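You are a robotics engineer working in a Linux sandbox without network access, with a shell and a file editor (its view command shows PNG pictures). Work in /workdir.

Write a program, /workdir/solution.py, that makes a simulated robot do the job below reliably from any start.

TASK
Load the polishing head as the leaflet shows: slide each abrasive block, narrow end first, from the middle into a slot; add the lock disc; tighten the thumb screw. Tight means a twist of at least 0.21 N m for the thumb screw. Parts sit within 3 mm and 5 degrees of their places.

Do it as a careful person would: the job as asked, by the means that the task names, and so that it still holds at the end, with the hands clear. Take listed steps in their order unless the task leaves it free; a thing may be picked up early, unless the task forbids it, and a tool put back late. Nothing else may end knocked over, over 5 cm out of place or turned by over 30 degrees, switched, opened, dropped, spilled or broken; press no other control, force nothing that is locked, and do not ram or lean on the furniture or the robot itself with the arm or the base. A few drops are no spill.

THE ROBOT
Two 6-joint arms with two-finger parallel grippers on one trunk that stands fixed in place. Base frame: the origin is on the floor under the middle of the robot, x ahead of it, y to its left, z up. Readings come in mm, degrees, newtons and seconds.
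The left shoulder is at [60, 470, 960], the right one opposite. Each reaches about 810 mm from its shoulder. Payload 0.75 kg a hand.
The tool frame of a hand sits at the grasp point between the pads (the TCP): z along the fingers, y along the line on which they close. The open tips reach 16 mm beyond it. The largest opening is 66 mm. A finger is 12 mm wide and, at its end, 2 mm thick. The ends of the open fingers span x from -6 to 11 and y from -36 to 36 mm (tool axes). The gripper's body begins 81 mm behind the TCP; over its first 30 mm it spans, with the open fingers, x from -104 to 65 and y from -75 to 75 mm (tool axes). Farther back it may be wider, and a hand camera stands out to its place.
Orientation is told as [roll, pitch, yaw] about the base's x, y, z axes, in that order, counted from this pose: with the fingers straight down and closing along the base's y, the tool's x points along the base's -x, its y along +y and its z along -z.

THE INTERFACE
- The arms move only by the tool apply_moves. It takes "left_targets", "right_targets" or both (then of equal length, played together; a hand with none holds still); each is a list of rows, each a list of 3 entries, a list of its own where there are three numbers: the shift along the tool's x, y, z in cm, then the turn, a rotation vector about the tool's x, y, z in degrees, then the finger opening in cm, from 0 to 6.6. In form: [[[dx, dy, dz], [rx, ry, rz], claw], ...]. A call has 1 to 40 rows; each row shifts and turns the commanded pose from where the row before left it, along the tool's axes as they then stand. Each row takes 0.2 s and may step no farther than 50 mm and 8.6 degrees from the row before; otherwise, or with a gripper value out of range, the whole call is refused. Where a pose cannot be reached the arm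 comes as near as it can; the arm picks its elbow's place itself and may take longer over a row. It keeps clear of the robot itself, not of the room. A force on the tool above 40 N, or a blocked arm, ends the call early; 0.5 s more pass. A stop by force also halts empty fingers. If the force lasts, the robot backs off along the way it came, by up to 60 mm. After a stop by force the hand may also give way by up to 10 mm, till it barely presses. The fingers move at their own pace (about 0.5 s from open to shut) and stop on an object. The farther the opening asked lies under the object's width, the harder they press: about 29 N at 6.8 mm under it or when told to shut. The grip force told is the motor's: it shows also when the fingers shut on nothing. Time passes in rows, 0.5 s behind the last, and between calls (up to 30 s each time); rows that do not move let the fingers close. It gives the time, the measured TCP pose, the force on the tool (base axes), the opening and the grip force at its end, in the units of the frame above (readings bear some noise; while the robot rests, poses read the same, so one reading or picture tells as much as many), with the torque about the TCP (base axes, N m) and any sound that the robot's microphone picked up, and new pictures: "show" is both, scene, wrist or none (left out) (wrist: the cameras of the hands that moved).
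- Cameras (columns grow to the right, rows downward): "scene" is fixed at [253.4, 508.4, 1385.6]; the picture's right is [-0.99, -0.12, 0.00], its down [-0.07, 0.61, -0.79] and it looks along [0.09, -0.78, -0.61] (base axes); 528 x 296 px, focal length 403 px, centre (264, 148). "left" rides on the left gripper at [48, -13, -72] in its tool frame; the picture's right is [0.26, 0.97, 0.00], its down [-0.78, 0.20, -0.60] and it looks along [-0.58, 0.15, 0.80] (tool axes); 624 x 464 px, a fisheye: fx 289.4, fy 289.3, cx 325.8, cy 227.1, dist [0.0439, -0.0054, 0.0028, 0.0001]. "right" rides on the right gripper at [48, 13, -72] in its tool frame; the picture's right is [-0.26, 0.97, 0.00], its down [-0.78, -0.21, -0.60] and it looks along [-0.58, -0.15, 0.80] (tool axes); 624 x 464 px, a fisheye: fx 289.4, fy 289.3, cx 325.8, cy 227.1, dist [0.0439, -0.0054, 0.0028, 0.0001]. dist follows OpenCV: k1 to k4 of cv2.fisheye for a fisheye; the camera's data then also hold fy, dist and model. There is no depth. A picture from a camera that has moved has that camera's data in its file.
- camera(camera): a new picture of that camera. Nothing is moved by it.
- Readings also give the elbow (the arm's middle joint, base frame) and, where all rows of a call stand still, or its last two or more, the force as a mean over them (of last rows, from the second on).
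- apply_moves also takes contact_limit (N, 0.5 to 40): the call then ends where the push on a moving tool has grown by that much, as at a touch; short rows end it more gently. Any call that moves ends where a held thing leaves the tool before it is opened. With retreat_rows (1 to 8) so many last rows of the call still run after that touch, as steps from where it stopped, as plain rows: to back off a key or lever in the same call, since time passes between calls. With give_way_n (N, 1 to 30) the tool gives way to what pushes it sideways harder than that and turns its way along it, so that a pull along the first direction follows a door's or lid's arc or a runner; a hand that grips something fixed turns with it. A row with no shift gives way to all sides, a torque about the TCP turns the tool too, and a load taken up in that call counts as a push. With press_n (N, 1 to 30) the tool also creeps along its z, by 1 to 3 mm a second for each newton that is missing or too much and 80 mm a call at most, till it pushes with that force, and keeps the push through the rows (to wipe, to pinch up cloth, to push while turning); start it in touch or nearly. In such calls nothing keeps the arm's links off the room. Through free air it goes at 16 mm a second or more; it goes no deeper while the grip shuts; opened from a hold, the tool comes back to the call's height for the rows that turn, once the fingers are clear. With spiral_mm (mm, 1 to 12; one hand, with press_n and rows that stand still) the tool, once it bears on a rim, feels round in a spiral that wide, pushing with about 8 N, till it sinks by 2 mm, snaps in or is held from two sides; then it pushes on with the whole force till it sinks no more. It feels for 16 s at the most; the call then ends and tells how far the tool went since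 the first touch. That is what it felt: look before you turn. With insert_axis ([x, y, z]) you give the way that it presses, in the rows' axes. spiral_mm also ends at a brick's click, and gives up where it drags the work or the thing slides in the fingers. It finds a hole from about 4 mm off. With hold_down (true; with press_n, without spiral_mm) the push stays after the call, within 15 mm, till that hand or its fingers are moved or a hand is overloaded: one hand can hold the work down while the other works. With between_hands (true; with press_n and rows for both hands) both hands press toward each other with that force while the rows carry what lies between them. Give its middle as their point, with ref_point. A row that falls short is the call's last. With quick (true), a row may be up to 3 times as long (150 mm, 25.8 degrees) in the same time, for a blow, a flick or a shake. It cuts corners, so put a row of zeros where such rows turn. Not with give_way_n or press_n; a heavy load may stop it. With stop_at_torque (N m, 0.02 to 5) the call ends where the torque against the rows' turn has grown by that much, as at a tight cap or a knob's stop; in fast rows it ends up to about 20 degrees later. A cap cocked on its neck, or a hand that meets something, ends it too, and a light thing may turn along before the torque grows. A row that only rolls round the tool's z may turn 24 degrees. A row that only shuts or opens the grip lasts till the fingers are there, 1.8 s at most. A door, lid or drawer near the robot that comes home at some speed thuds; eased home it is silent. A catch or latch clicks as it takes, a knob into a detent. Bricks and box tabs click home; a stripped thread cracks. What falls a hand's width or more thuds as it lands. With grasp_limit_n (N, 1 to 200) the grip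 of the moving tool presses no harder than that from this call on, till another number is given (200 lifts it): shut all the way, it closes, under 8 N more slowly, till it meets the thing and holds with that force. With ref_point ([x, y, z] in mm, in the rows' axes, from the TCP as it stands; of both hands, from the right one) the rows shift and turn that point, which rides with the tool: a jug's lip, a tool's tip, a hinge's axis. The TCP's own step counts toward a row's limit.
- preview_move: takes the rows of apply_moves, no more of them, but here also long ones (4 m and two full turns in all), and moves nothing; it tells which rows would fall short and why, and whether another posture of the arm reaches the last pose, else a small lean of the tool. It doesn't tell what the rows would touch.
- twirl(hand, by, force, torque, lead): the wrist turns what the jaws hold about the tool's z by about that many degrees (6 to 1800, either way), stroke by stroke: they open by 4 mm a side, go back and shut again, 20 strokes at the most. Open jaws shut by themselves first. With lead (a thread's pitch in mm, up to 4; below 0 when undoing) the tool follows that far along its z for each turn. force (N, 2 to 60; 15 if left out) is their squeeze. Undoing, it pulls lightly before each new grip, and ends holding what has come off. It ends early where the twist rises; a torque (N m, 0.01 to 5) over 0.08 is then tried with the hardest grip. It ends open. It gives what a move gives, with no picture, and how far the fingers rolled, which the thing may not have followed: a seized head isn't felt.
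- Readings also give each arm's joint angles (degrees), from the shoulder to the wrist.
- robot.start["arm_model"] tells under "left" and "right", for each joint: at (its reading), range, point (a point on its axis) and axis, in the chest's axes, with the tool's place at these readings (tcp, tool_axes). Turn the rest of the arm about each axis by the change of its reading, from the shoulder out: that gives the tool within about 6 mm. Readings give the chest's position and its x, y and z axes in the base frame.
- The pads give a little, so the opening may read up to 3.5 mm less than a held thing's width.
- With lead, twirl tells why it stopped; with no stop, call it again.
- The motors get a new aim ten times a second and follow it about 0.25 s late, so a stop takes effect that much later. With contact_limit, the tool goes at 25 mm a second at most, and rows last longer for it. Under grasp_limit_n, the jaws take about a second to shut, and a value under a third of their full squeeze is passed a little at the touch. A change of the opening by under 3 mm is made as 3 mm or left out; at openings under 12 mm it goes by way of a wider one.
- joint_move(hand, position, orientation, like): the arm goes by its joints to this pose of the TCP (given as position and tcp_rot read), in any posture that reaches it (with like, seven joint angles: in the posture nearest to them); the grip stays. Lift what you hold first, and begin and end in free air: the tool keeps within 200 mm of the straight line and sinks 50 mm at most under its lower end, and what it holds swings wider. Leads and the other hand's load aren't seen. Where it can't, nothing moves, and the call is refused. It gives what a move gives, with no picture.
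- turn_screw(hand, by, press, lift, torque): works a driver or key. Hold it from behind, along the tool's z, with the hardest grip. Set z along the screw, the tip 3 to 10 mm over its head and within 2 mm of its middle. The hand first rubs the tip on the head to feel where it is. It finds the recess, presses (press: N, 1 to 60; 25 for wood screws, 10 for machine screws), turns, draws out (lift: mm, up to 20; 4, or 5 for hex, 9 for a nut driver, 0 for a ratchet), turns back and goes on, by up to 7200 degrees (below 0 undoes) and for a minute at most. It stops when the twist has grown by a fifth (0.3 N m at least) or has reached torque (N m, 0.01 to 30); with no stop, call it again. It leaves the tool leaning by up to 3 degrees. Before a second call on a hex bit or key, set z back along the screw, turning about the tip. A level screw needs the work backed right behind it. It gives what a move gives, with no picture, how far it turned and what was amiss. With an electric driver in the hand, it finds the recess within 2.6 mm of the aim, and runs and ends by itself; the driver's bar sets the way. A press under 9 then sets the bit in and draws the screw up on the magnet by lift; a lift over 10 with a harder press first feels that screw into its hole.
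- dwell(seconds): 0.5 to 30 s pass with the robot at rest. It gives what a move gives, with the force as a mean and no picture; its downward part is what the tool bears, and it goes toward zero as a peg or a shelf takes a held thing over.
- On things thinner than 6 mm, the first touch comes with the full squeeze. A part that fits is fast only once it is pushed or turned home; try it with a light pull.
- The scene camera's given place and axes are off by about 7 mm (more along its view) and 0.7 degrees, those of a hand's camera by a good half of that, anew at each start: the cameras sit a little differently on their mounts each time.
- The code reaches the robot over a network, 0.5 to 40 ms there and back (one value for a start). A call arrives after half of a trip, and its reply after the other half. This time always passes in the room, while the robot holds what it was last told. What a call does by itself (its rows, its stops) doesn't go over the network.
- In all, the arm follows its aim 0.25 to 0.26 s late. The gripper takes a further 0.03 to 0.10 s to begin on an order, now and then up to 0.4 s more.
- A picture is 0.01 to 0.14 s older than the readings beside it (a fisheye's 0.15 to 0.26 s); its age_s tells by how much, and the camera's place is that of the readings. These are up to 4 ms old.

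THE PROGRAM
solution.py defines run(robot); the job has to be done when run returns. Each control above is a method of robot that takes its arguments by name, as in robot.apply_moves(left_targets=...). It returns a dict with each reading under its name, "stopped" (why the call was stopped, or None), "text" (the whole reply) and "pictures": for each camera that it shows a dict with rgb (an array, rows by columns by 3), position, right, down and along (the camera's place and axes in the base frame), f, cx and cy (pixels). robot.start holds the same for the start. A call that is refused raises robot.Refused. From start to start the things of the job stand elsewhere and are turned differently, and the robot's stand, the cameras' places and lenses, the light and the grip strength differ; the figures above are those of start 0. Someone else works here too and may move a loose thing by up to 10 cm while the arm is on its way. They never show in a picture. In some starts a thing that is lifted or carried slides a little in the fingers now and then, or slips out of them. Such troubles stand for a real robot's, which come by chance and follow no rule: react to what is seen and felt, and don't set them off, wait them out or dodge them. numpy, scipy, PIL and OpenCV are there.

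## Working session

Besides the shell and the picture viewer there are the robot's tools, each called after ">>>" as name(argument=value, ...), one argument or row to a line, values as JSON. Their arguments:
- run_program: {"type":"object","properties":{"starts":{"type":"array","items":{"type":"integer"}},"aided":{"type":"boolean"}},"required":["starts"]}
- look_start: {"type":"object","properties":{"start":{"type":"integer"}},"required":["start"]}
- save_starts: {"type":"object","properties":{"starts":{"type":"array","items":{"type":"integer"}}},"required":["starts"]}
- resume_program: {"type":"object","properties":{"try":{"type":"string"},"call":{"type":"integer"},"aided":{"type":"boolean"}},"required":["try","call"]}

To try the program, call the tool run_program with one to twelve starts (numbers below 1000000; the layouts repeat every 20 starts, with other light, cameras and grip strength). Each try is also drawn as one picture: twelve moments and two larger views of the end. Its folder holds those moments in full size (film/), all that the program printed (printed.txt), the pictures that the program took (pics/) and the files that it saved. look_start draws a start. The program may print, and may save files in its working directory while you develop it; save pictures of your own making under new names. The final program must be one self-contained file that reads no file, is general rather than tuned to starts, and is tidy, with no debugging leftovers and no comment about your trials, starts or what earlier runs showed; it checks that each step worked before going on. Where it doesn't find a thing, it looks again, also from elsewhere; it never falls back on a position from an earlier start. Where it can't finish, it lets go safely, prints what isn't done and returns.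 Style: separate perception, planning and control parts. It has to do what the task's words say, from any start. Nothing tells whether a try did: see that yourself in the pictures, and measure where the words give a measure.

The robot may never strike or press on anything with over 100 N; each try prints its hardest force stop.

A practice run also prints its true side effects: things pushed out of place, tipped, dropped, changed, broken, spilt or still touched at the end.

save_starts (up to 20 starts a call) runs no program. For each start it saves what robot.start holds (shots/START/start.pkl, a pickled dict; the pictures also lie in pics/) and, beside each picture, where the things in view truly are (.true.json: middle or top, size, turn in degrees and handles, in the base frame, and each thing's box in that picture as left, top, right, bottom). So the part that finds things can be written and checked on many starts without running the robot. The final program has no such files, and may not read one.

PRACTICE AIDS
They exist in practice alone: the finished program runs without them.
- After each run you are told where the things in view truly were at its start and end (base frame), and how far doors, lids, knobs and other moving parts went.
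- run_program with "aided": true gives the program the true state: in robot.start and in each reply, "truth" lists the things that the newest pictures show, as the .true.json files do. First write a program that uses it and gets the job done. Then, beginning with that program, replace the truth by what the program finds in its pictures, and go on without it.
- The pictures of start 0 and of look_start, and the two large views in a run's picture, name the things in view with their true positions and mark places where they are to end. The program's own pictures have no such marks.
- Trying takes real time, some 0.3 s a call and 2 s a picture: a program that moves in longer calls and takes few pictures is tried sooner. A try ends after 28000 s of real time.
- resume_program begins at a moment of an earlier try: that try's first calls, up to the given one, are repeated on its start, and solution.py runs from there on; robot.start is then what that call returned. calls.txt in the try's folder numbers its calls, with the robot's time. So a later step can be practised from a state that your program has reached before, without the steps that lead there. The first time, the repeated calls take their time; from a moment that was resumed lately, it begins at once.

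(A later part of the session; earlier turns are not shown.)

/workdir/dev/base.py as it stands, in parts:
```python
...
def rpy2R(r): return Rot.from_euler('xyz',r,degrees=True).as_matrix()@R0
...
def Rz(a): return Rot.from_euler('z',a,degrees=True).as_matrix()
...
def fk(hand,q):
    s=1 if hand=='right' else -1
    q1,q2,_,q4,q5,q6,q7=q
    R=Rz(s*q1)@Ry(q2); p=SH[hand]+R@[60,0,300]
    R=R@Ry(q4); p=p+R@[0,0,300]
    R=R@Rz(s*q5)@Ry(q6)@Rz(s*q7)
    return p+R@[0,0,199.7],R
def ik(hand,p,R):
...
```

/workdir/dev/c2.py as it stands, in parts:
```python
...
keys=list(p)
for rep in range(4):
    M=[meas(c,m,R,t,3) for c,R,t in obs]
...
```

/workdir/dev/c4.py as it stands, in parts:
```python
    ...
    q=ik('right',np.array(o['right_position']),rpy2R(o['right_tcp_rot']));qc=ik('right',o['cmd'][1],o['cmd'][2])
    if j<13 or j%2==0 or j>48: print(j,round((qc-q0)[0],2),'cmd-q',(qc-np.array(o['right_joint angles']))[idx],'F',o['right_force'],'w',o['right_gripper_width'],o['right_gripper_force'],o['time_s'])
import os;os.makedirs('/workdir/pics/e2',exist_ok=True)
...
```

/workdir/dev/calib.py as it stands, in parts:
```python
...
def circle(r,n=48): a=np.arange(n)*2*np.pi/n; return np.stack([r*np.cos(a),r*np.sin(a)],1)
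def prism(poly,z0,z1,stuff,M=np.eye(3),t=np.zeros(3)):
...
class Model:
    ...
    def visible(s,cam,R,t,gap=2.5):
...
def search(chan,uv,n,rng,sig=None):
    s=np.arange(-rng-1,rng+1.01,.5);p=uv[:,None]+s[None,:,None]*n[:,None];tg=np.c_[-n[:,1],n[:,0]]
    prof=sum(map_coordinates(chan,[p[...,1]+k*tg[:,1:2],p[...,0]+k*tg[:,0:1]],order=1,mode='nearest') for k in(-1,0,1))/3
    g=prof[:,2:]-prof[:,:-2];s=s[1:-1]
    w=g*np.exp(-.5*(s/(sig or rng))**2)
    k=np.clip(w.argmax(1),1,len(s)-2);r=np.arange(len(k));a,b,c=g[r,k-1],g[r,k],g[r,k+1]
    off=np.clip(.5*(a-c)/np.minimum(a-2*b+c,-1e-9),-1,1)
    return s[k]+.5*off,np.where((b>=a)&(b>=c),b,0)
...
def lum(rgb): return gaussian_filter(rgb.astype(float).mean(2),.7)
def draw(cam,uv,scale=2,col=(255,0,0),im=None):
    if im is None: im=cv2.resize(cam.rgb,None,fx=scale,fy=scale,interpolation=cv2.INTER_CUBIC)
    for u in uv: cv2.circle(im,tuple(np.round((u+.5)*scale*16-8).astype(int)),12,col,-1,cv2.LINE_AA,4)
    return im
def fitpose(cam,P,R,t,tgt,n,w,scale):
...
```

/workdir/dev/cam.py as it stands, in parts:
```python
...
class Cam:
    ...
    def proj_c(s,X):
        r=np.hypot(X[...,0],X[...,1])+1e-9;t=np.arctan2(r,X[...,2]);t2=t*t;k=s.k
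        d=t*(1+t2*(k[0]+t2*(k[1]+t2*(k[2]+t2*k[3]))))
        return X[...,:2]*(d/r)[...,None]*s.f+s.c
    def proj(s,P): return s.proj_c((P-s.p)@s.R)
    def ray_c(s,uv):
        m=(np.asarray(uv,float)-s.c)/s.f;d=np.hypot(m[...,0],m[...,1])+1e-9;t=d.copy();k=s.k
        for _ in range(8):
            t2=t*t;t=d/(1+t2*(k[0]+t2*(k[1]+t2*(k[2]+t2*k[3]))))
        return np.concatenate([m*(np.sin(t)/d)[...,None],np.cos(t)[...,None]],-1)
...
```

View /workdir/pics/m.png

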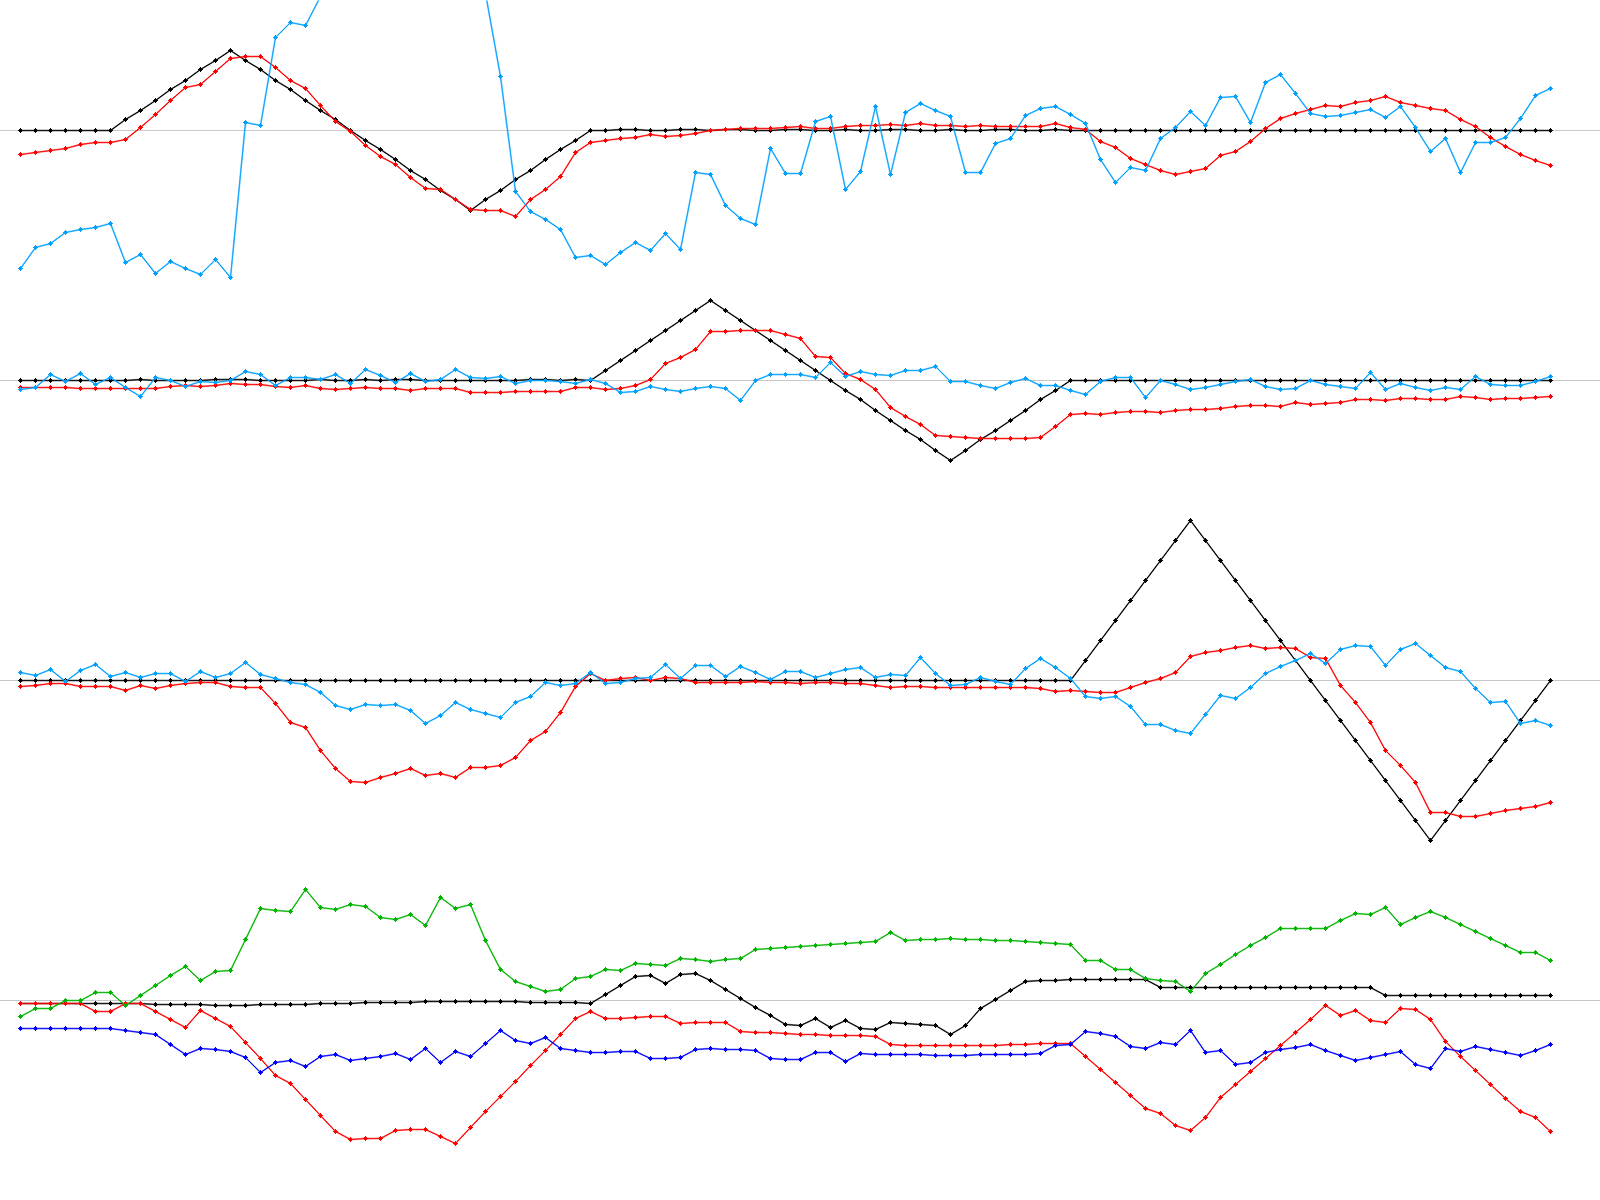

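```bash
cd /workdir/dev && cat > c6.py <<'E'
from calib import *
np.set_printoptions(suppress=True,linewidth=160,precision=1)
log=pickle.load(open('/workdir/runs/005_start9/log.pkl','rb'))
o=log[2];c=Cam(o['pictures']['right']);Rt=rpy2R(o['right_tcp_rot']);M=Rt.T@c.R
print(np.round(M,4).tolist())
def ray(x,y,ox=0,oy=0): return M@c.ray_c(np.array([623.5-(x-ox+.5)/1.5,463.5-(y-oy+.5)/1.5]))
def tri(a,b,dy):
    s,*_=np.linalg.lstsq(np.c_[a,-b],[0,dy,0],rcond=None);return a*s[0],b*s[1]
far=tri(ray(301,451),ray(584,382),66);near=tri(ray(304,492),ray(601,418),66);print(far,near)
mid=(far[0]+far[1]+near[0]+near[1])/4;cam=np.array([0,0,16])-mid;print('cam',cam)
for nm,a,b,dy in (('far',ray(301,451),ray(584,382),66),('near',ray(304,492),ray(601,418),66),('top',ray(130,82),ray(637,35),66),
   ('bulge start R',ray(765,268),ray(1490,1010,936,696),-33),('bulge start L',ray(103,414),ray(1200,378,936,0),17),
   ('outer R end',ray(832,263),ray(1612,1003,936,696),-33),('bulge ext R',ray(1838,200,936,0),ray(1767,912,936,696),-16),
   ('bulge near R',ray(1770,275,936,0),ray(1710,988,936,696),-16),('bulge top R',ray(1765,130,936,0),ray(1700,808,936,696),-16),
   ('L bulge corner near',ray(70,1140,0,696),ray(1140,1110,936,696),11),('L bulge inner',ray(205,840,0,696),ray(1360,800,936,696),11)):
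    p=tri(a,b,dy);print(nm,p[0]+cam,p[1]+cam)
E
python3 c6.py
```

```text
[[-0.2545, -0.7758, -0.5774], [0.9671, -0.2045, -0.1516], [-0.0005, -0.597, 0.8023]]
(array([-43.1,  20.9,  83.7]), array([-43.8, -45.1,  83.4])) (array([-33.6,  21.2,  83.5]), array([-33.8, -44.8,  83.4]))
cam [ 38.6  11.9 -67.5]
far [-4.5 32.9 16.3] [ -5.2 -33.1  15.9]
near [ 5.  33.1 16. ] [  4.7 -32.9  15.9]
top [-16.9  35.7 -57.1] [-16.7 -30.2 -56.2]
bulge start R [ 12.8 -39.  -35.8] [ 13.3  -6.  -35.4]
bulge start L [ 15.9  39.1 -37.9] [ 15.8  22.1 -37.9]
outer R end [ 15.5 -51.8 -37.7] [ 16.7 -18.9 -36.8]
bulge ext R [ 23.3 -37.3 -55.5] [ 24.3 -21.4 -54.7]
bulge near R [ 16.6 -52.4 -36.3] [ 17.  -36.4 -36. ]
bulge top R [  4.7 -51.3 -53.3] [  4.4 -35.4 -54.1]
L bulge corner near [ 23.9  34.4 -46. ] [ 23.8  23.4 -46.1]
L bulge inner [ 17.4  18.5 -59.4] [ 17.4   7.5 -59.3]
```

```bash
cd /workdir/dev && cat > c7.py <<'E'
from calib import *
from scipy.optimize import least_squares
np.set_printoptions(suppress=True,linewidth=160,precision=2)
def mountR(hand):
    s=1 if hand=='right' else -1
    M=np.array([[-0.2545*s, -0.7758, -0.5774], [0.9671, -0.2045*s, -0.1516*s], [0, -0.597, 0.8023]]);u,_,v=np.linalg.svd(M);return u@v
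def edges(x,w):
    hw,ka,kc,yc,mc,ya=x;P=[];T=[];S=[]
    for s in(1,-1):
        h=np.arange(2,60,2.);P.append(np.c_[-hw-ka*h,s*(w/2+ya*h),16-h]);T.append(np.tile([-ka,0,-1],(len(h),1)));S.append(np.full(len(h),s))
        u=np.linspace(-.8,.8,7)*hw;P.append(np.c_[u,s*w/2+0*u,16+0*u]);T.append(np.tile([-1,0,0],(7,1)));S.append(np.full(7,s))
        h=np.arange(2,48,2.);P.append(np.c_[hw+kc*h,s*(w/2+yc+mc*h),16-h]);T.append(np.tile([-kc,-s*mc,1],(len(h),1)));S.append(np.full(len(h),s))
    return np.vstack(P),np.vstack(T)*np.concatenate(S)[:,None]
def prj(c,M,m,P): return c.proj_c((P-m)@M)
def normals(c,M,m,P,T):
    uv=prj(c,M,m,P);t=prj(c,M,m,P+.1*T)-uv;t/=np.linalg.norm(t,axis=1)[:,None];return uv,np.c_[-t[:,1],t[:,0]]
x0=np.array([5,.165,.2,.5,.35,0]);obs=[]
pics=[]
for s in range(20):
    st=pickle.load(open(f'/workdir/shots/{s}/start.pkl','rb'))
    for h in('left','right'): pics.append((h,Cam(st['pictures'][h]),66.,f'{s}{h}'))
log=pickle.load(open('/workdir/runs/005_start9/log.pkl','rb'))
for j in(2,3,4): pics.append(('right',Cam(log[j]['pictures']['right']),log[j]['right_gripper_width'],'9x'))
for h,c,w,nm in pics:
    M=mountR(h);m0=np.array([48.4,12.8*(1 if h=='right' else -1),-72.4]);P,T=edges(x0,w)
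    L=gaussian_filter(np.log(c.rgb.mean(2)+10),2);gx=cv2.Sobel(L,cv2.CV_64F,1,0)/8;gy=cv2.Sobel(L,cv2.CV_64F,0,1)/8
    uv,n=normals(c,M,m0,P,T)
    g=np.stack(np.meshgrid(np.arange(-8,8.1,.7),np.arange(-8,8.1,.7),np.arange(-20,20.1,2)),-1).reshape(-1,3)@M.T+m0
    U=np.round(c.proj_c((P[None,::2]-g[:,None])@M)).astype(int);U[...,0]=U[...,0].clip(0,623);U[...,1]=U[...,1].clip(0,463)
    sc=np.clip(gx[U[...,1],U[...,0]]*n[::2,0]+gy[U[...,1],U[...,0]]*n[::2,1],-.05,.1).mean(1)
    m=g[sc.argmax()];obs.append([h,c,w,M,m,nm,m0]);
x=x0
for rep in range(3):
    Ms=[]
    for h,c,w,M,m,nm,m0 in obs:
        P,T=edges(x,w);uv,n=normals(c,M,m,P,T);s,g=search(lum(c.rgb),uv,n,(6,3,2)[rep]);Ms.append((uv+s[:,None]*n,n,np.clip(g/8,0,1)))
    def res(v):
        out=[]
        for k,((h,c,w,M,m,nm,m0),(tg,n,wt)) in enumerate(zip(obs,Ms)):
            kk=min(k,40);P,T=edges(v[:6],w);d=v[6+6*kk:12+6*kk]
            out+=[((prj(c,M@Rot.from_rotvec(np.radians(d[3:])).as_matrix(),d[:3],P)-tg)*n).sum(1)*wt,d[3:]*1.5]
        return np.concatenate(out)
    v=np.r_[x,np.concatenate([np.r_[o[4],0,0,0] for o in obs[:41]])]
    s=least_squares(res,v,loss='cauchy',f_scale=.5,max_nfev=12);x=s.x[:6]
    for k,o in enumerate(obs): o[4]=s.x[6+6*min(k,40):9+6*min(k,40)]
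    print(np.round(x,4).tolist(),np.median(np.abs(s.fun)))
D=np.array([np.r_[(o[4]-o[6])@o[3],s.x[9+6*k:12+6*k]] for k,o in enumerate(obs[:41])])
for o,d in list(zip(obs,D))[16:24]+[(obs[40],D[40])]: print(o[5],o[4],d)
print('mean',D.mean(0),'sd',D.std(0),'max',np.abs(D).max(0),'mean tool',np.mean([o[4]-o[6] for o in obs[:40]],0))
E
export OMP_NUM_THREADS=1; time python3 c7.py
```

```text
[4.6728, 0.269, 0.2042, 0.2771, 0.4077, 0.0447] 0.335970285805977
[5.0423, 0.3077, 0.1964, 0.1906, 0.435, 0.069] 0.10129808428724352
[4.9738, 0.3145, 0.1929, 0.0213, 0.456, 0.0726] 0.0
8left [ 41.32  -9.39 -72.95] [ 1.5   6.52  4.16  0.09 -0.11 -0.22]
8right [ 48.16  13.22 -75.12] [ 0.47  1.72 -2.11  0.06  0.1  -0.16]
9left [ 48.44 -14.02 -75.28] [-1.17  1.44 -2.51  0.23 -0.03 -0.03]
9right [ 39.33  10.98 -71.74] [0.55 7.01 6.04 0.18 0.01 0.  ]
10left [ 45.84  -8.85 -73.08] [ 3.17  3.2   1.53  0.06 -0.04 -0.05]
10right [ 42.18  11.07 -66.8 ] [-0.09  1.84  8.35  0.1   0.15  0.02]
11left [ 42.41 -11.67 -71.41] [-0.43  4.29  4.43 -0.05 -0.12  0.08]
11right [ 47.23  14.59 -81.12] [ 2.03  5.75 -6.59  0.21  0.03  0.07]
9x [ 39.18  11.08 -71.46] [ 0.69  6.94  6.34  0.19  0.06 -0.01]
mean [ 0.22  4.2   1.19  0.08 -0.   -0.01] sd [2.07 2.48 4.63 0.1  0.11 0.12] max [ 6.18  8.24 14.35  0.23  0.21  0.25] mean tool [-3.86  0.14 -1.61]
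real	0m46.232s
user	0m45.009s
sys	0m0.818s
```

```bash
cd /workdir/dev && python3 - <<'E'
s=open('c7.py').read()
s=s.replace("for j in(2,3,4):","for j in(2,3,4,2,3,4,2,3,4):")
s=s.replace("            out+=[","            wt=wt*(3 if k>=40 else 1)\n            out+=[")
s=s.replace("for rep in range(3):","for rep in range(4):").replace("(6,3,2)[rep]","(8,4,3,2)[rep]")
s=s.replace("""    print(np.round(x,4).tolist(),np.median(np.abs(s.fun)))""","""    print(np.round(x,4).tolist(),np.median(np.abs(s.fun[s.fun!=0])))""")
s+='''
ims=[]
for j,k in((2,40),(4,40),(5,40),(6,40)):
    h,c,w,M,m,nm,m0=obs[k];c=Cam(log[j]['pictures']['right']);c.rgb=((c.rgb/255.)**.5*255).astype('uint8');P,T=edges(x,log[j]['right_gripper_width'])
    ims.append(draw(c,prj(c,M,m,P),2)[::-1,::-1][:700,300:950])
Image.fromarray(np.vstack([np.hstack(ims[:2]),np.hstack(ims[2:])])).save('/workdir/pics/m.png')
'''
open('c7.py','w').write(s)
E
export OMP_NUM_THREADS=1; time python3 c7.py
```

```text
[4.6668, 0.28, 0.1982, 0.1902, 0.4305, 0.0521] 0.4673858268262134
[4.7255, 0.2959, 0.1998, 0.0696, 0.4276, 0.0597] 0.33539846614658414
[4.6879, 0.2994, 0.2035, 0.0075, 0.422, 0.0615] 0.3042346579951435
[4.8656, 0.3103, 0.1966, -0.2151, 0.4426, 0.069] 0.17638089151848158
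8left [ 41.32  -9.39 -73.17] [ 1.49  6.64  3.99  0.12 -0.11 -0.34]
8right [ 48.15  13.27 -75.16] [ 0.52  1.74 -2.14 -0.    0.06 -0.17]
9left [ 48.28 -13.86 -75.1 ] [-1.06  1.49 -2.26  0.17 -0.    0.01]
9right [ 39.3   10.97 -71.9 ] [0.54 7.14 5.93 0.14 0.   0.  ]
10left [ 45.72  -8.81 -73.  ] [3.18 3.25 1.67 0.   0.01 0.  ]
10right [ 42.2   11.11 -67.22] [-0.06  2.06  7.99  0.05  0.08  0.02]
11left [ 42.6  -11.86 -71.74] [-0.57  4.3   4.02  0.04 -0.12  0.2 ]
11right [ 47.09  14.42 -80.84] [ 1.9   5.73 -6.26  0.16  0.02  0.  ]
9x [ 38.94  11.16 -70.94] [0.83 6.8  6.88 0.16 0.07 0.07]
mean [ 0.21  4.29  1.21  0.07 -0.01 -0.01] sd [2.07 2.48 4.55 0.08 0.09 0.14] max [ 6.12  8.34 14.11  0.19  0.18  0.34] mean tool [-3.94  0.11 -1.66]
real	0m57.654s
user	0m56.782s
sys	0m0.728s
```

View /workdir/pics/m.png

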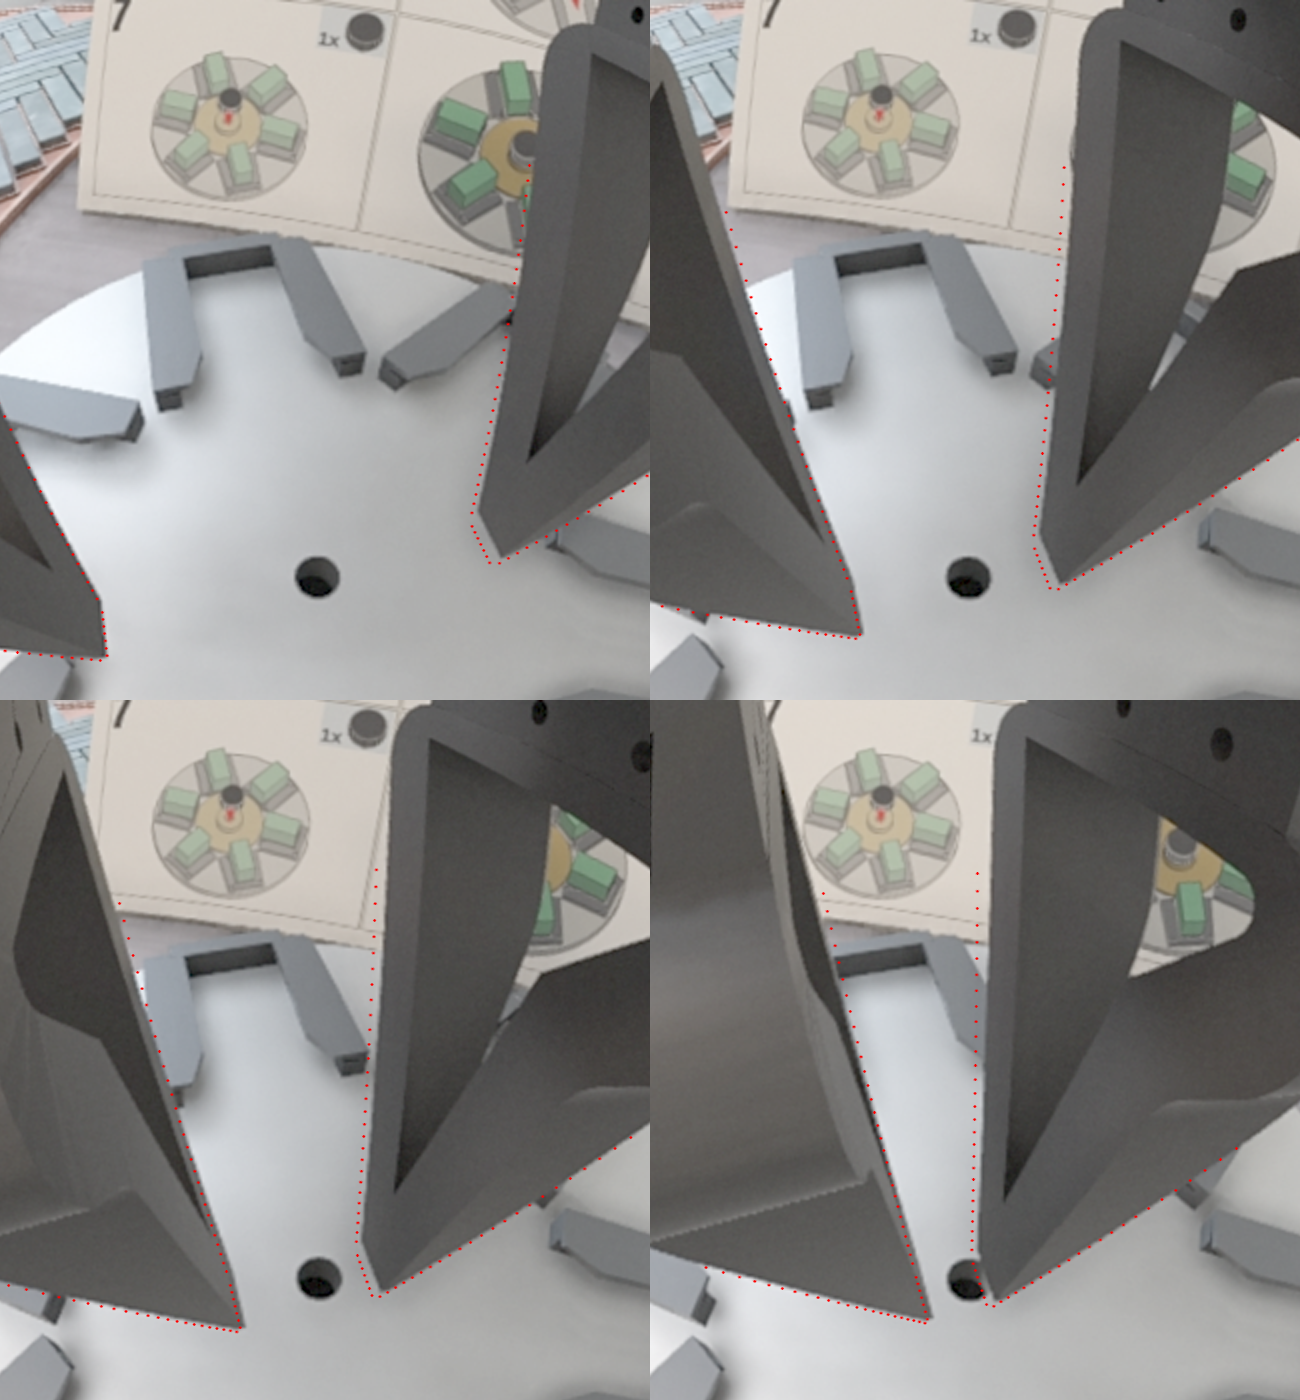

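```bash
cd /workdir/dev && cat > c8.py <<'E'
exec(open('c7.py').read().split("x0=np.array")[0])
log=pickle.load(open('/workdir/runs/005_start9/log.pkl','rb'))
M=mountR('right');m=np.array([38.6,11.9,-67.5])
def ed(x,w,s):
    xa,ya,ka,ma,xb,yb,zb,xc,yc,kc,mc,sb=x
    h=np.arange(2,62,2.);A=np.c_[xa-ka*h,s*(w/2+ya+ma*h),16-h];TA=np.tile([-ka,0,-1],(len(h),1))
    u=np.linspace(-3.5,3.5,7);B=np.c_[u,s*(w/2+yb+sb*u),zb+0*u];TB=np.tile([-1,0,0],(7,1))
    h=np.arange(2,48,2.);C=np.c_[xc+kc*h,s*(w/2+yc+mc*h),16-h];TC=np.tile([-kc,-s*mc,1],(len(h),1))
    return np.vstack([A,B,C]),np.vstack([TA,TB,TC])*s
for s in(1,-1):
    x=np.array([-5,0,.165,0,0,0,16,5,.5,.2,.35,0])
    cs=[(Cam(log[j]['pictures']['right']),log[j]['right_gripper_width']) for j in(2,3,4,5,6)]
    for rng in(16,12,8,4,3,2):
        Ms=[]
        for c,w in cs:
            P,T=ed(x,w,s);uv,n=normals(c,M,m,P,T);d,g=search(lum(c.rgb),uv,n,rng);Ms.append((uv+d[:,None]*n,n,np.clip(g/8,0,1)))
        r=least_squares(lambda v:np.concatenate([((prj(c,M,m,ed(v,w,s)[0])-tg)*n).sum(1)*wt for (c,w),(tg,n,wt) in zip(cs,Ms)]+[v[4:5]]),x,loss='cauchy',f_scale=rng/3);x=r.x
    print(s,dict(zip('xa,ya,ka,ma,xb,yb,zb,xc,yc,kc,mc,sb'.split(','),np.round(x,3).tolist())),np.median(np.abs(r.fun)))
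E
python3 c8.py
```

```text
1 {'xa': -4.998, 'ya': -0.072, 'ka': 0.371, 'ma': 0.105, 'xb': 0.0, 'yb': -0.082, 'zb': 16.362, 'xc': 5.241, 'yc': 1.098, 'kc': 0.197, 'mc': 0.453, 'sb': 0.002} 0.0883715538791124
-1 {'xa': -5.653, 'ya': 0.118, 'ka': 0.364, 'ma': 0.1, 'xb': 0.0, 'yb': 0.045, 'zb': 16.517, 'xc': 4.395, 'yc': 3.012, 'kc': 0.199, 'mc': 0.44, 'sb': 0.003} 0.0628914480126741
```

```bash
cd /workdir/dev && sed -i 's/x0=np.array(\[5,.165,.2,.5,.35,0\])/x0=np.array([5.1,.368,.198,2.0,.447,.102])/; s/for j in(2,3,4,2,3,4,2,3,4):/for j in(2,3,4,5,6):/; s/max_nfev=12/max_nfev=25,x_scale="jac"/; s/(8,4,3,2)\[rep\]/(6,3,2)[rep]/; s/for rep in range(4)/for rep in range(3)/; s/f_scale=.5/f_scale=(3,1,.5)[rep]/' c7.py && export OMP_NUM_THREADS=1; time python3 c7.py
```

```text
[4.863, 0.3816, 0.196, 1.9986, 0.4504, 0.11] 0.11647712751905834
[4.863, 0.3816, 0.196, 1.9986, 0.4504, 0.11] 1.038953515390084
[4.863, 0.3816, 0.196, 1.9986, 0.4504, 0.11] 0.5305670576970047
8left [ 41.53  -9.95 -72.31] [ 1.    5.86  4.47 -0.    0.   -0.  ]
8right [ 48.76  14.93 -73.89] [ 1.97  0.18 -1.72 -0.    0.   -0.  ]
9left [ 48.59 -15.41 -75.1 ] [-2.47  0.93 -2.67  0.    0.    0.  ]
9right [ 38.64  12.31 -68.24] [ 2.01  5.19  9.05 -0.   -0.    0.  ]
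10left [ 46.4   -9.92 -72.28] [ 2.27  2.07  1.69  0.    0.   -0.  ]
10right [ 42.43  12.36 -64.79] [ 1.09  0.18  9.62 -0.   -0.    0.  ]
11left [ 42.79 -12.93 -70.17] [-1.55  2.99  5.   -0.    0.   -0.  ]
11right [ 47.42  16.48 -81.08] [ 3.81  5.18 -6.96  0.    0.   -0.  ]
9x [ 38.68  12.56 -68.08] [ 2.24  5.02  9.11 -0.   -0.    0.  ]
mean [ 0.34  3.14  1.63  0.    0.   -0.  ] sd [2.62 2.54 5.01 0.   0.   0.  ] max [ 7.25  7.66 15.31  0.    0.    0.  ] mean tool [-3.6   0.21 -0.68]
real	0m35.634s
user	0m35.144s
sys	0m0.462s
```

```bash
cd /workdir/dev && cat > c9.py <<'E'
exec(open('c7.py').read().split("x=x0\n")[0])
x=x0;V=np.array([np.r_[o[4],0,0,0] for o in obs[:41]])
for rng in(8,6,4,3,2,2,2):
    H=np.zeros((6+246,6+246));b=np.zeros(6+246);rs=[]
    for k,(h,c,w,M,m,nm,m0) in enumerate(obs):
        kk=min(k,40);v=np.r_[x,V[kk]]
        f=lambda v:prj(c,M@Rot.from_rotvec(np.radians(v[9:])).as_matrix(),v[6:9],edges(v[:6],w)[0])
        P,T=edges(x,w);uv,n=normals(c,M@Rot.from_rotvec(np.radians(v[9:])).as_matrix(),v[6:9],P,T);s,g=search(lum(c.rgb),uv,n,rng)
        J=np.stack([((f(v+e*1e-4)-uv)*n).sum(1)/1e-4 for e in np.eye(12)],1);W=np.clip(g/8,0,1)**2/(1+(s/(rng/2))**2)**2/.3**2
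        I=np.r_[0:6,6+6*kk:12+6*kk];H[np.ix_(I,I)]+=J.T@(J*W[:,None]);b[I]+=J.T@(W*s);rs.append(np.median(np.abs(s)))
    for k in range(41):
        I=np.arange(9+6*k,12+6*k);H[I,I]+=1/.25**2;b[I]-=V[k,3:]/.25**2
    d=np.linalg.solve(H,b);x=x+d[:6];V+=d[6:].reshape(-1,6);print(np.round(x,4).tolist(),np.median(rs),np.max(rs))
D=np.array([np.r_[(v[:3]-o[6])@o[3],v[3:]] for v,o in zip(V,obs)])
for o,v in list(zip(obs,V))[16:24]+[(obs[40],V[40])]: print(o[5],v)
print('mean',D.mean(0),'sd',D.std(0),'max',np.abs(D).max(0),'mean tool',np.mean([v[:3]-o[6] for v,o in zip(V,obs[:40])],0))
E
export OMP_NUM_THREADS=1; time python3 c9.py
```

```text
[4.8296, 0.367, 0.2016, 2.2099, 0.4312, 0.1034] 0.9396773998743431 1.4710024275737972
[4.8803, 0.3609, 0.203, 2.3681, 0.4275, 0.1009] 0.1428584507207778 0.3515713117636243
[4.8795, 0.3609, 0.2024, 2.3228, 0.4293, 0.1004] 0.08476690444134469 0.20529887646190392
[4.8807, 0.36, 0.2025, 2.3321, 0.4289, 0.1001] 0.07928780842519426 0.20022964419333877
[4.8774, 0.359, 0.2027, 2.3425, 0.428, 0.0995] 0.07692047616178568 0.19691520915595334
[4.8774, 0.3588, 0.2028, 2.3497, 0.4277, 0.0994] 0.07622145296052801 0.18432784939802171
[4.8779, 0.3589, 0.2027, 2.3539, 0.428, 0.0995] 0.07422615890533901 0.18404138954559557
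8left [ 41.75 -10.4  -71.74  -0.05   0.3   -0.43]
8right [ 48.89  14.1  -74.1   -0.25  -0.25  -0.29]
9left [ 48.71 -14.85 -75.37   0.53   0.2   -0.11]
9right [ 38.88  12.06 -68.11   0.04  -0.13   0.23]
10left [ 46.44  -9.38 -72.37  -0.08   0.12  -0.04]
10right [ 42.65  11.76 -64.93  -0.29   0.04   0.17]
11left [ 43.1  -12.38 -70.38  -0.17   0.1    0.59]
11right [ 47.42  15.58 -80.93   0.4   -0.37   0.03]
9x [ 38.84  12.03 -68.15   0.1   -0.11   0.24]
mean [ 0.28  3.14  1.51 -0.03  0.01  0.03] sd [2.26 2.45 5.   0.24 0.28 0.24] max [ 6.37  7.57 14.95  0.65  0.61  0.59] mean tool [-3.39  0.16 -0.79]
real	0m6.830s
user	0m6.233s
sys	0m0.498s
```

```bash
cd /workdir/dev && cat > c10.py <<'E'
from calib import *
from scipy.optimize import least_squares
np.set_printoptions(suppress=True,linewidth=160,precision=2)
log=pickle.load(open('/workdir/runs/004_start11/log.pkl','rb'))
YEL,WOOD,KNOB=6,7,8
def disc(p): return [prism(circle(42.5,64),0,p['t'],YEL),prism(circle(p['r'],40),p['t'],19,YEL+10),prism(circle(p['h'],16),18,19.02,30)]
def hold(p): return [prism([(-25,-25),(25,-25),(25,25),(-25,25)],0,28,WOOD),prism(circle(p['r'],32)+[p['x'],p['y']],p['z0'],p['z1'],KNOB)]
def warm(rgb):
    a=gaussian_filter(rgb.astype(float),(.7,.7,0));return a[...,0]-a[...,2]
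def meas(cam,m,R,t,rng):
    i,uv,n,hi,lo,cr=m.visible(cam,R,t)
    k=(hi!=lo);i,uv,n,hi,lo=i[k],uv[k],n[k],hi[k],lo[k]
    s,g=search(-warm(cam.rgb),uv,n,rng);s2,g2=search(lum(cam.rgb),uv,n,rng);s3,g3=search(-lum(cam.rgb),uv,n,rng)
    d=(hi==30)|(hi==KNOB);s=np.where(d,s2,s);g=np.where(d,g2,g)
    e=hi==YEL+10;s=np.where(e,np.where(g2>g3,s2,s3),s);g=np.where(e,np.maximum(g2,g3)*2,g)
    return i,uv+s[:,None]*n,n,np.clip(g/8,0,1)**2
ims=[]
for f,P0,js,yaw,z in((disc,dict(t=5,r=16,h=4.5),{28:(444,540),29:(426,507)},0,10),(hold,dict(r=16,z0=28,z1=45,x=.01,y=.01),{30:(450,490),31:(440,545)},-87,25)):
    p=dict(P0);m=Model(f(p),1.5);obs=[]
    for j,(x,y) in js.items():
        c=Cam(log[j]['pictures']['left']);best=None
        for dz in(-15,-5,5,15):
            R=Rz(yaw);t=c.hit(np.array([623-x/1.5,463-y/1.5]),720+z+dz)-[0,0,z]
            for rng in(14,10,8,5,3,3):
                i,tg,n,w=meas(c,m,R,t,rng);R,t,r=fitpose(c,m.P[i],R,t,tg,n,w,rng/1.5)
            sc=(w*np.exp(-r**2/2)).mean()
            if best is None or sc>best[0]: best=(sc,R,t)
        print(j,best[0],best[2],np.degrees(Rot.from_matrix(best[1]).as_rotvec()));obs.append([c,*best[1:]])
    keys=list(p)
    for rep in range(4):
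        M=[meas(c,m,R,t,4) for c,R,t in obs]
        def res(x):
            mm=Model(f(dict(zip(keys,x))),like=m)
            return np.concatenate([fitpose(c,mm.P[i],R,t,tg,n,w,1.5)[2]*np.sqrt(w) for (c,R,t),(i,tg,n,w) in zip(obs,M)]+[(x-[P0[k] for k in keys])*.3])
        s=least_squares(res,[p[k] for k in keys],loss='cauchy',f_scale=1,diff_step=1e-2,max_nfev=8)
        p=dict(zip(keys,s.x));m2=Model(f(p),like=m)
        obs=[[c,*fitpose(c,m2.P[i],R,t,tg,n,w,1.5)[:2]] for (c,R,t),(i,tg,n,w) in zip(obs,M)];m=Model(f(p),1.5)
        print({k:round(float(v),2) for k,v in p.items()},np.median(np.abs(s.fun)))
    for c,R,t in obs:
        i,uv,*_=m.visible(c,R,t,gap=.2);u=c.proj(t+[0,0,z]);im=np.pad(draw(c,uv,3),((400,400),(400,400),(0,0)));x,y=(u*3+400).astype(int);ims.append(im[y-300:y+300,x-300:x+300][::-1,::-1])
Image.fromarray(np.vstack([np.hstack(ims[:2]),np.hstack(ims[2:])])).save('/workdir/pics/m.png')
# stiffness
def jac(q):
    p,R=fk('right',q);J=[]
    for j in(0,1,3,4,5,6):
        q2=q.copy();q2[j]+=1e-3;p2,R2=fk('right',q2);J.append(np.r_[(p2-p)/1000,Rot.from_matrix(R2@R.T).as_rotvec()]/np.radians(1e-3))
    return np.array(J).T
for run,sl in(('006_start9',slice(1,None)),('005_start9',slice(1,60)),('004_start11',slice(1,28))):
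    lg=pickle.load(open(f'/workdir/runs/{run}/log.pkl','rb'))[sl]
    E=np.array([(ik('right',*o['cmd'][1:])-o['right_joint angles'])[[0,1,3,4,5,6]] for o in lg]);T=np.array([jac(np.array(o['right_joint angles'])).T@np.r_[o['right_force'],o['right_wrist_torque']] for o in lg])
    for j in range(6):
        a=np.polyfit(E[:,j],T[:,j],1);print(run,j,'Nm/deg',a,'corr',np.corrcoef(E[:,j],T[:,j])[0,1].round(2),'e',E[:,j].min().round(2),E[:,j].max().round(2),'tau',T[:,j].min().round(2),T[:,j].max().round(2))
E
export OMP_NUM_THREADS=1; time python3 c10.py
```

```text
28 0.759322041184053 [326.72 159.36 724.92] [0.71 0.11 5.45]
29 0.6865540041789179 [327.12 158.43 724.91] [ 0.66  0.79 -0.79]
{'t': 6.06, 'r': 15.79, 'h': 4.99} 0.13930448312874558
{'t': 6.1, 'r': 15.7, 'h': 5.13} 0.1273575440128327
{'t': 6.13, 'r': 15.71, 'h': 5.14} 0.13253313945221287
{'t': 6.13, 'r': 15.69, 'h': 5.16} 0.1335931963623964
30 0.561516572854956 [408.08  64.18 719.24] [  3.04  -1.13 -81.22]
31 0.6351820818529544 [404.65  61.34 718.57] [ -3.57   3.32 -82.18]
{'r': 16.26, 'z0': 27.68, 'z1': 43.21, 'x': 1.22, 'y': 1.5} 0.14222733205981297
{'r': 16.11, 'z0': 28.15, 'z1': 43.94, 'x': 0.56, 'y': 0.73} 0.13504777264052104
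{'r': 16.09, 'z0': 28.68, 'z1': 43.77, 'x': 0.71, 'y': 0.98} 0.1217695133768365
{'r': 16.15, 'z0': 28.39, 'z1': 43.54, 'x': 0.9, 'y': 1.22} 0.11429107972493453
006_start9 0 Nm/deg [-0.86 -0.06] corr -0.47 e -0.43 0.33 tau -0.86 0.84
006_start9 1 Nm/deg [-0.22  0.17] corr -0.1 e -1.83 0.06 tau -1.97 2.84
006_start9 2 Nm/deg [-5.57  3.9 ] corr -0.83 e -0.2 1.38 tau -3.97 4.27
006_start9 3 Nm/deg [-0.68  0.23] corr -0.31 e 0.1 0.4 tau -0.33 0.37
006_start9 4 Nm/deg [2.77 1.91] corr 0.25 e -0.9 -0.12 tau -2.92 2.83
006_start9 5 Nm/deg [-0.35 -0.  ] corr -0.92 e -0.43 0.33 tau -0.1 0.14
005_start9 0 Nm/deg [-0.48  0.08] corr -0.38 e -0.44 0.41 tau -0.67 0.63
005_start9 1 Nm/deg [0.52 0.74] corr 0.48 e -1.84 0.39 tau -1.02 2.02
005_start9 2 Nm/deg [-4.62  1.63] corr -0.79 e -0.89 1.2 tau -4.26 4.16
005_start9 3 Nm/deg [-0.56  0.15] corr -0.68 e -0.2 0.7 tau -0.33 0.34
005_start9 4 Nm/deg [2.45 0.99] corr 0.3 e -0.81 0.31 tau -3.07 2.79
005_start9 5 Nm/deg [-0.29  0.  ] corr -0.72 e -0.54 0.56 tau -0.15 0.16
004_start11 0 Nm/deg [-0.1  0. ] corr -0.1 e -0.74 0.74 tau -0.6 0.82
004_start11 1 Nm/deg [-0.01  0.33] corr -0.01 e -1.34 0.39 tau -1.39 1.92
004_start11 2 Nm/deg [-4.48  1.47] corr -0.87 e -0.87 1.06 tau -3.79 3.67
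004_start11 3 Nm/deg [ 0.19 -0.04] corr 0.3 e -0.37 1.18 tau -0.41 0.45
004_start11 4 Nm/deg [2.29 0.22] corr 0.39 e -0.68 0.58 tau -2.43 2.3
004_start11 5 Nm/deg [-0.11 -0.01] corr -0.62 e -1.02 1.01 tau -0.16 0.14
real	0m7.962s
user	0m6.651s
sys	0m0.684s
```

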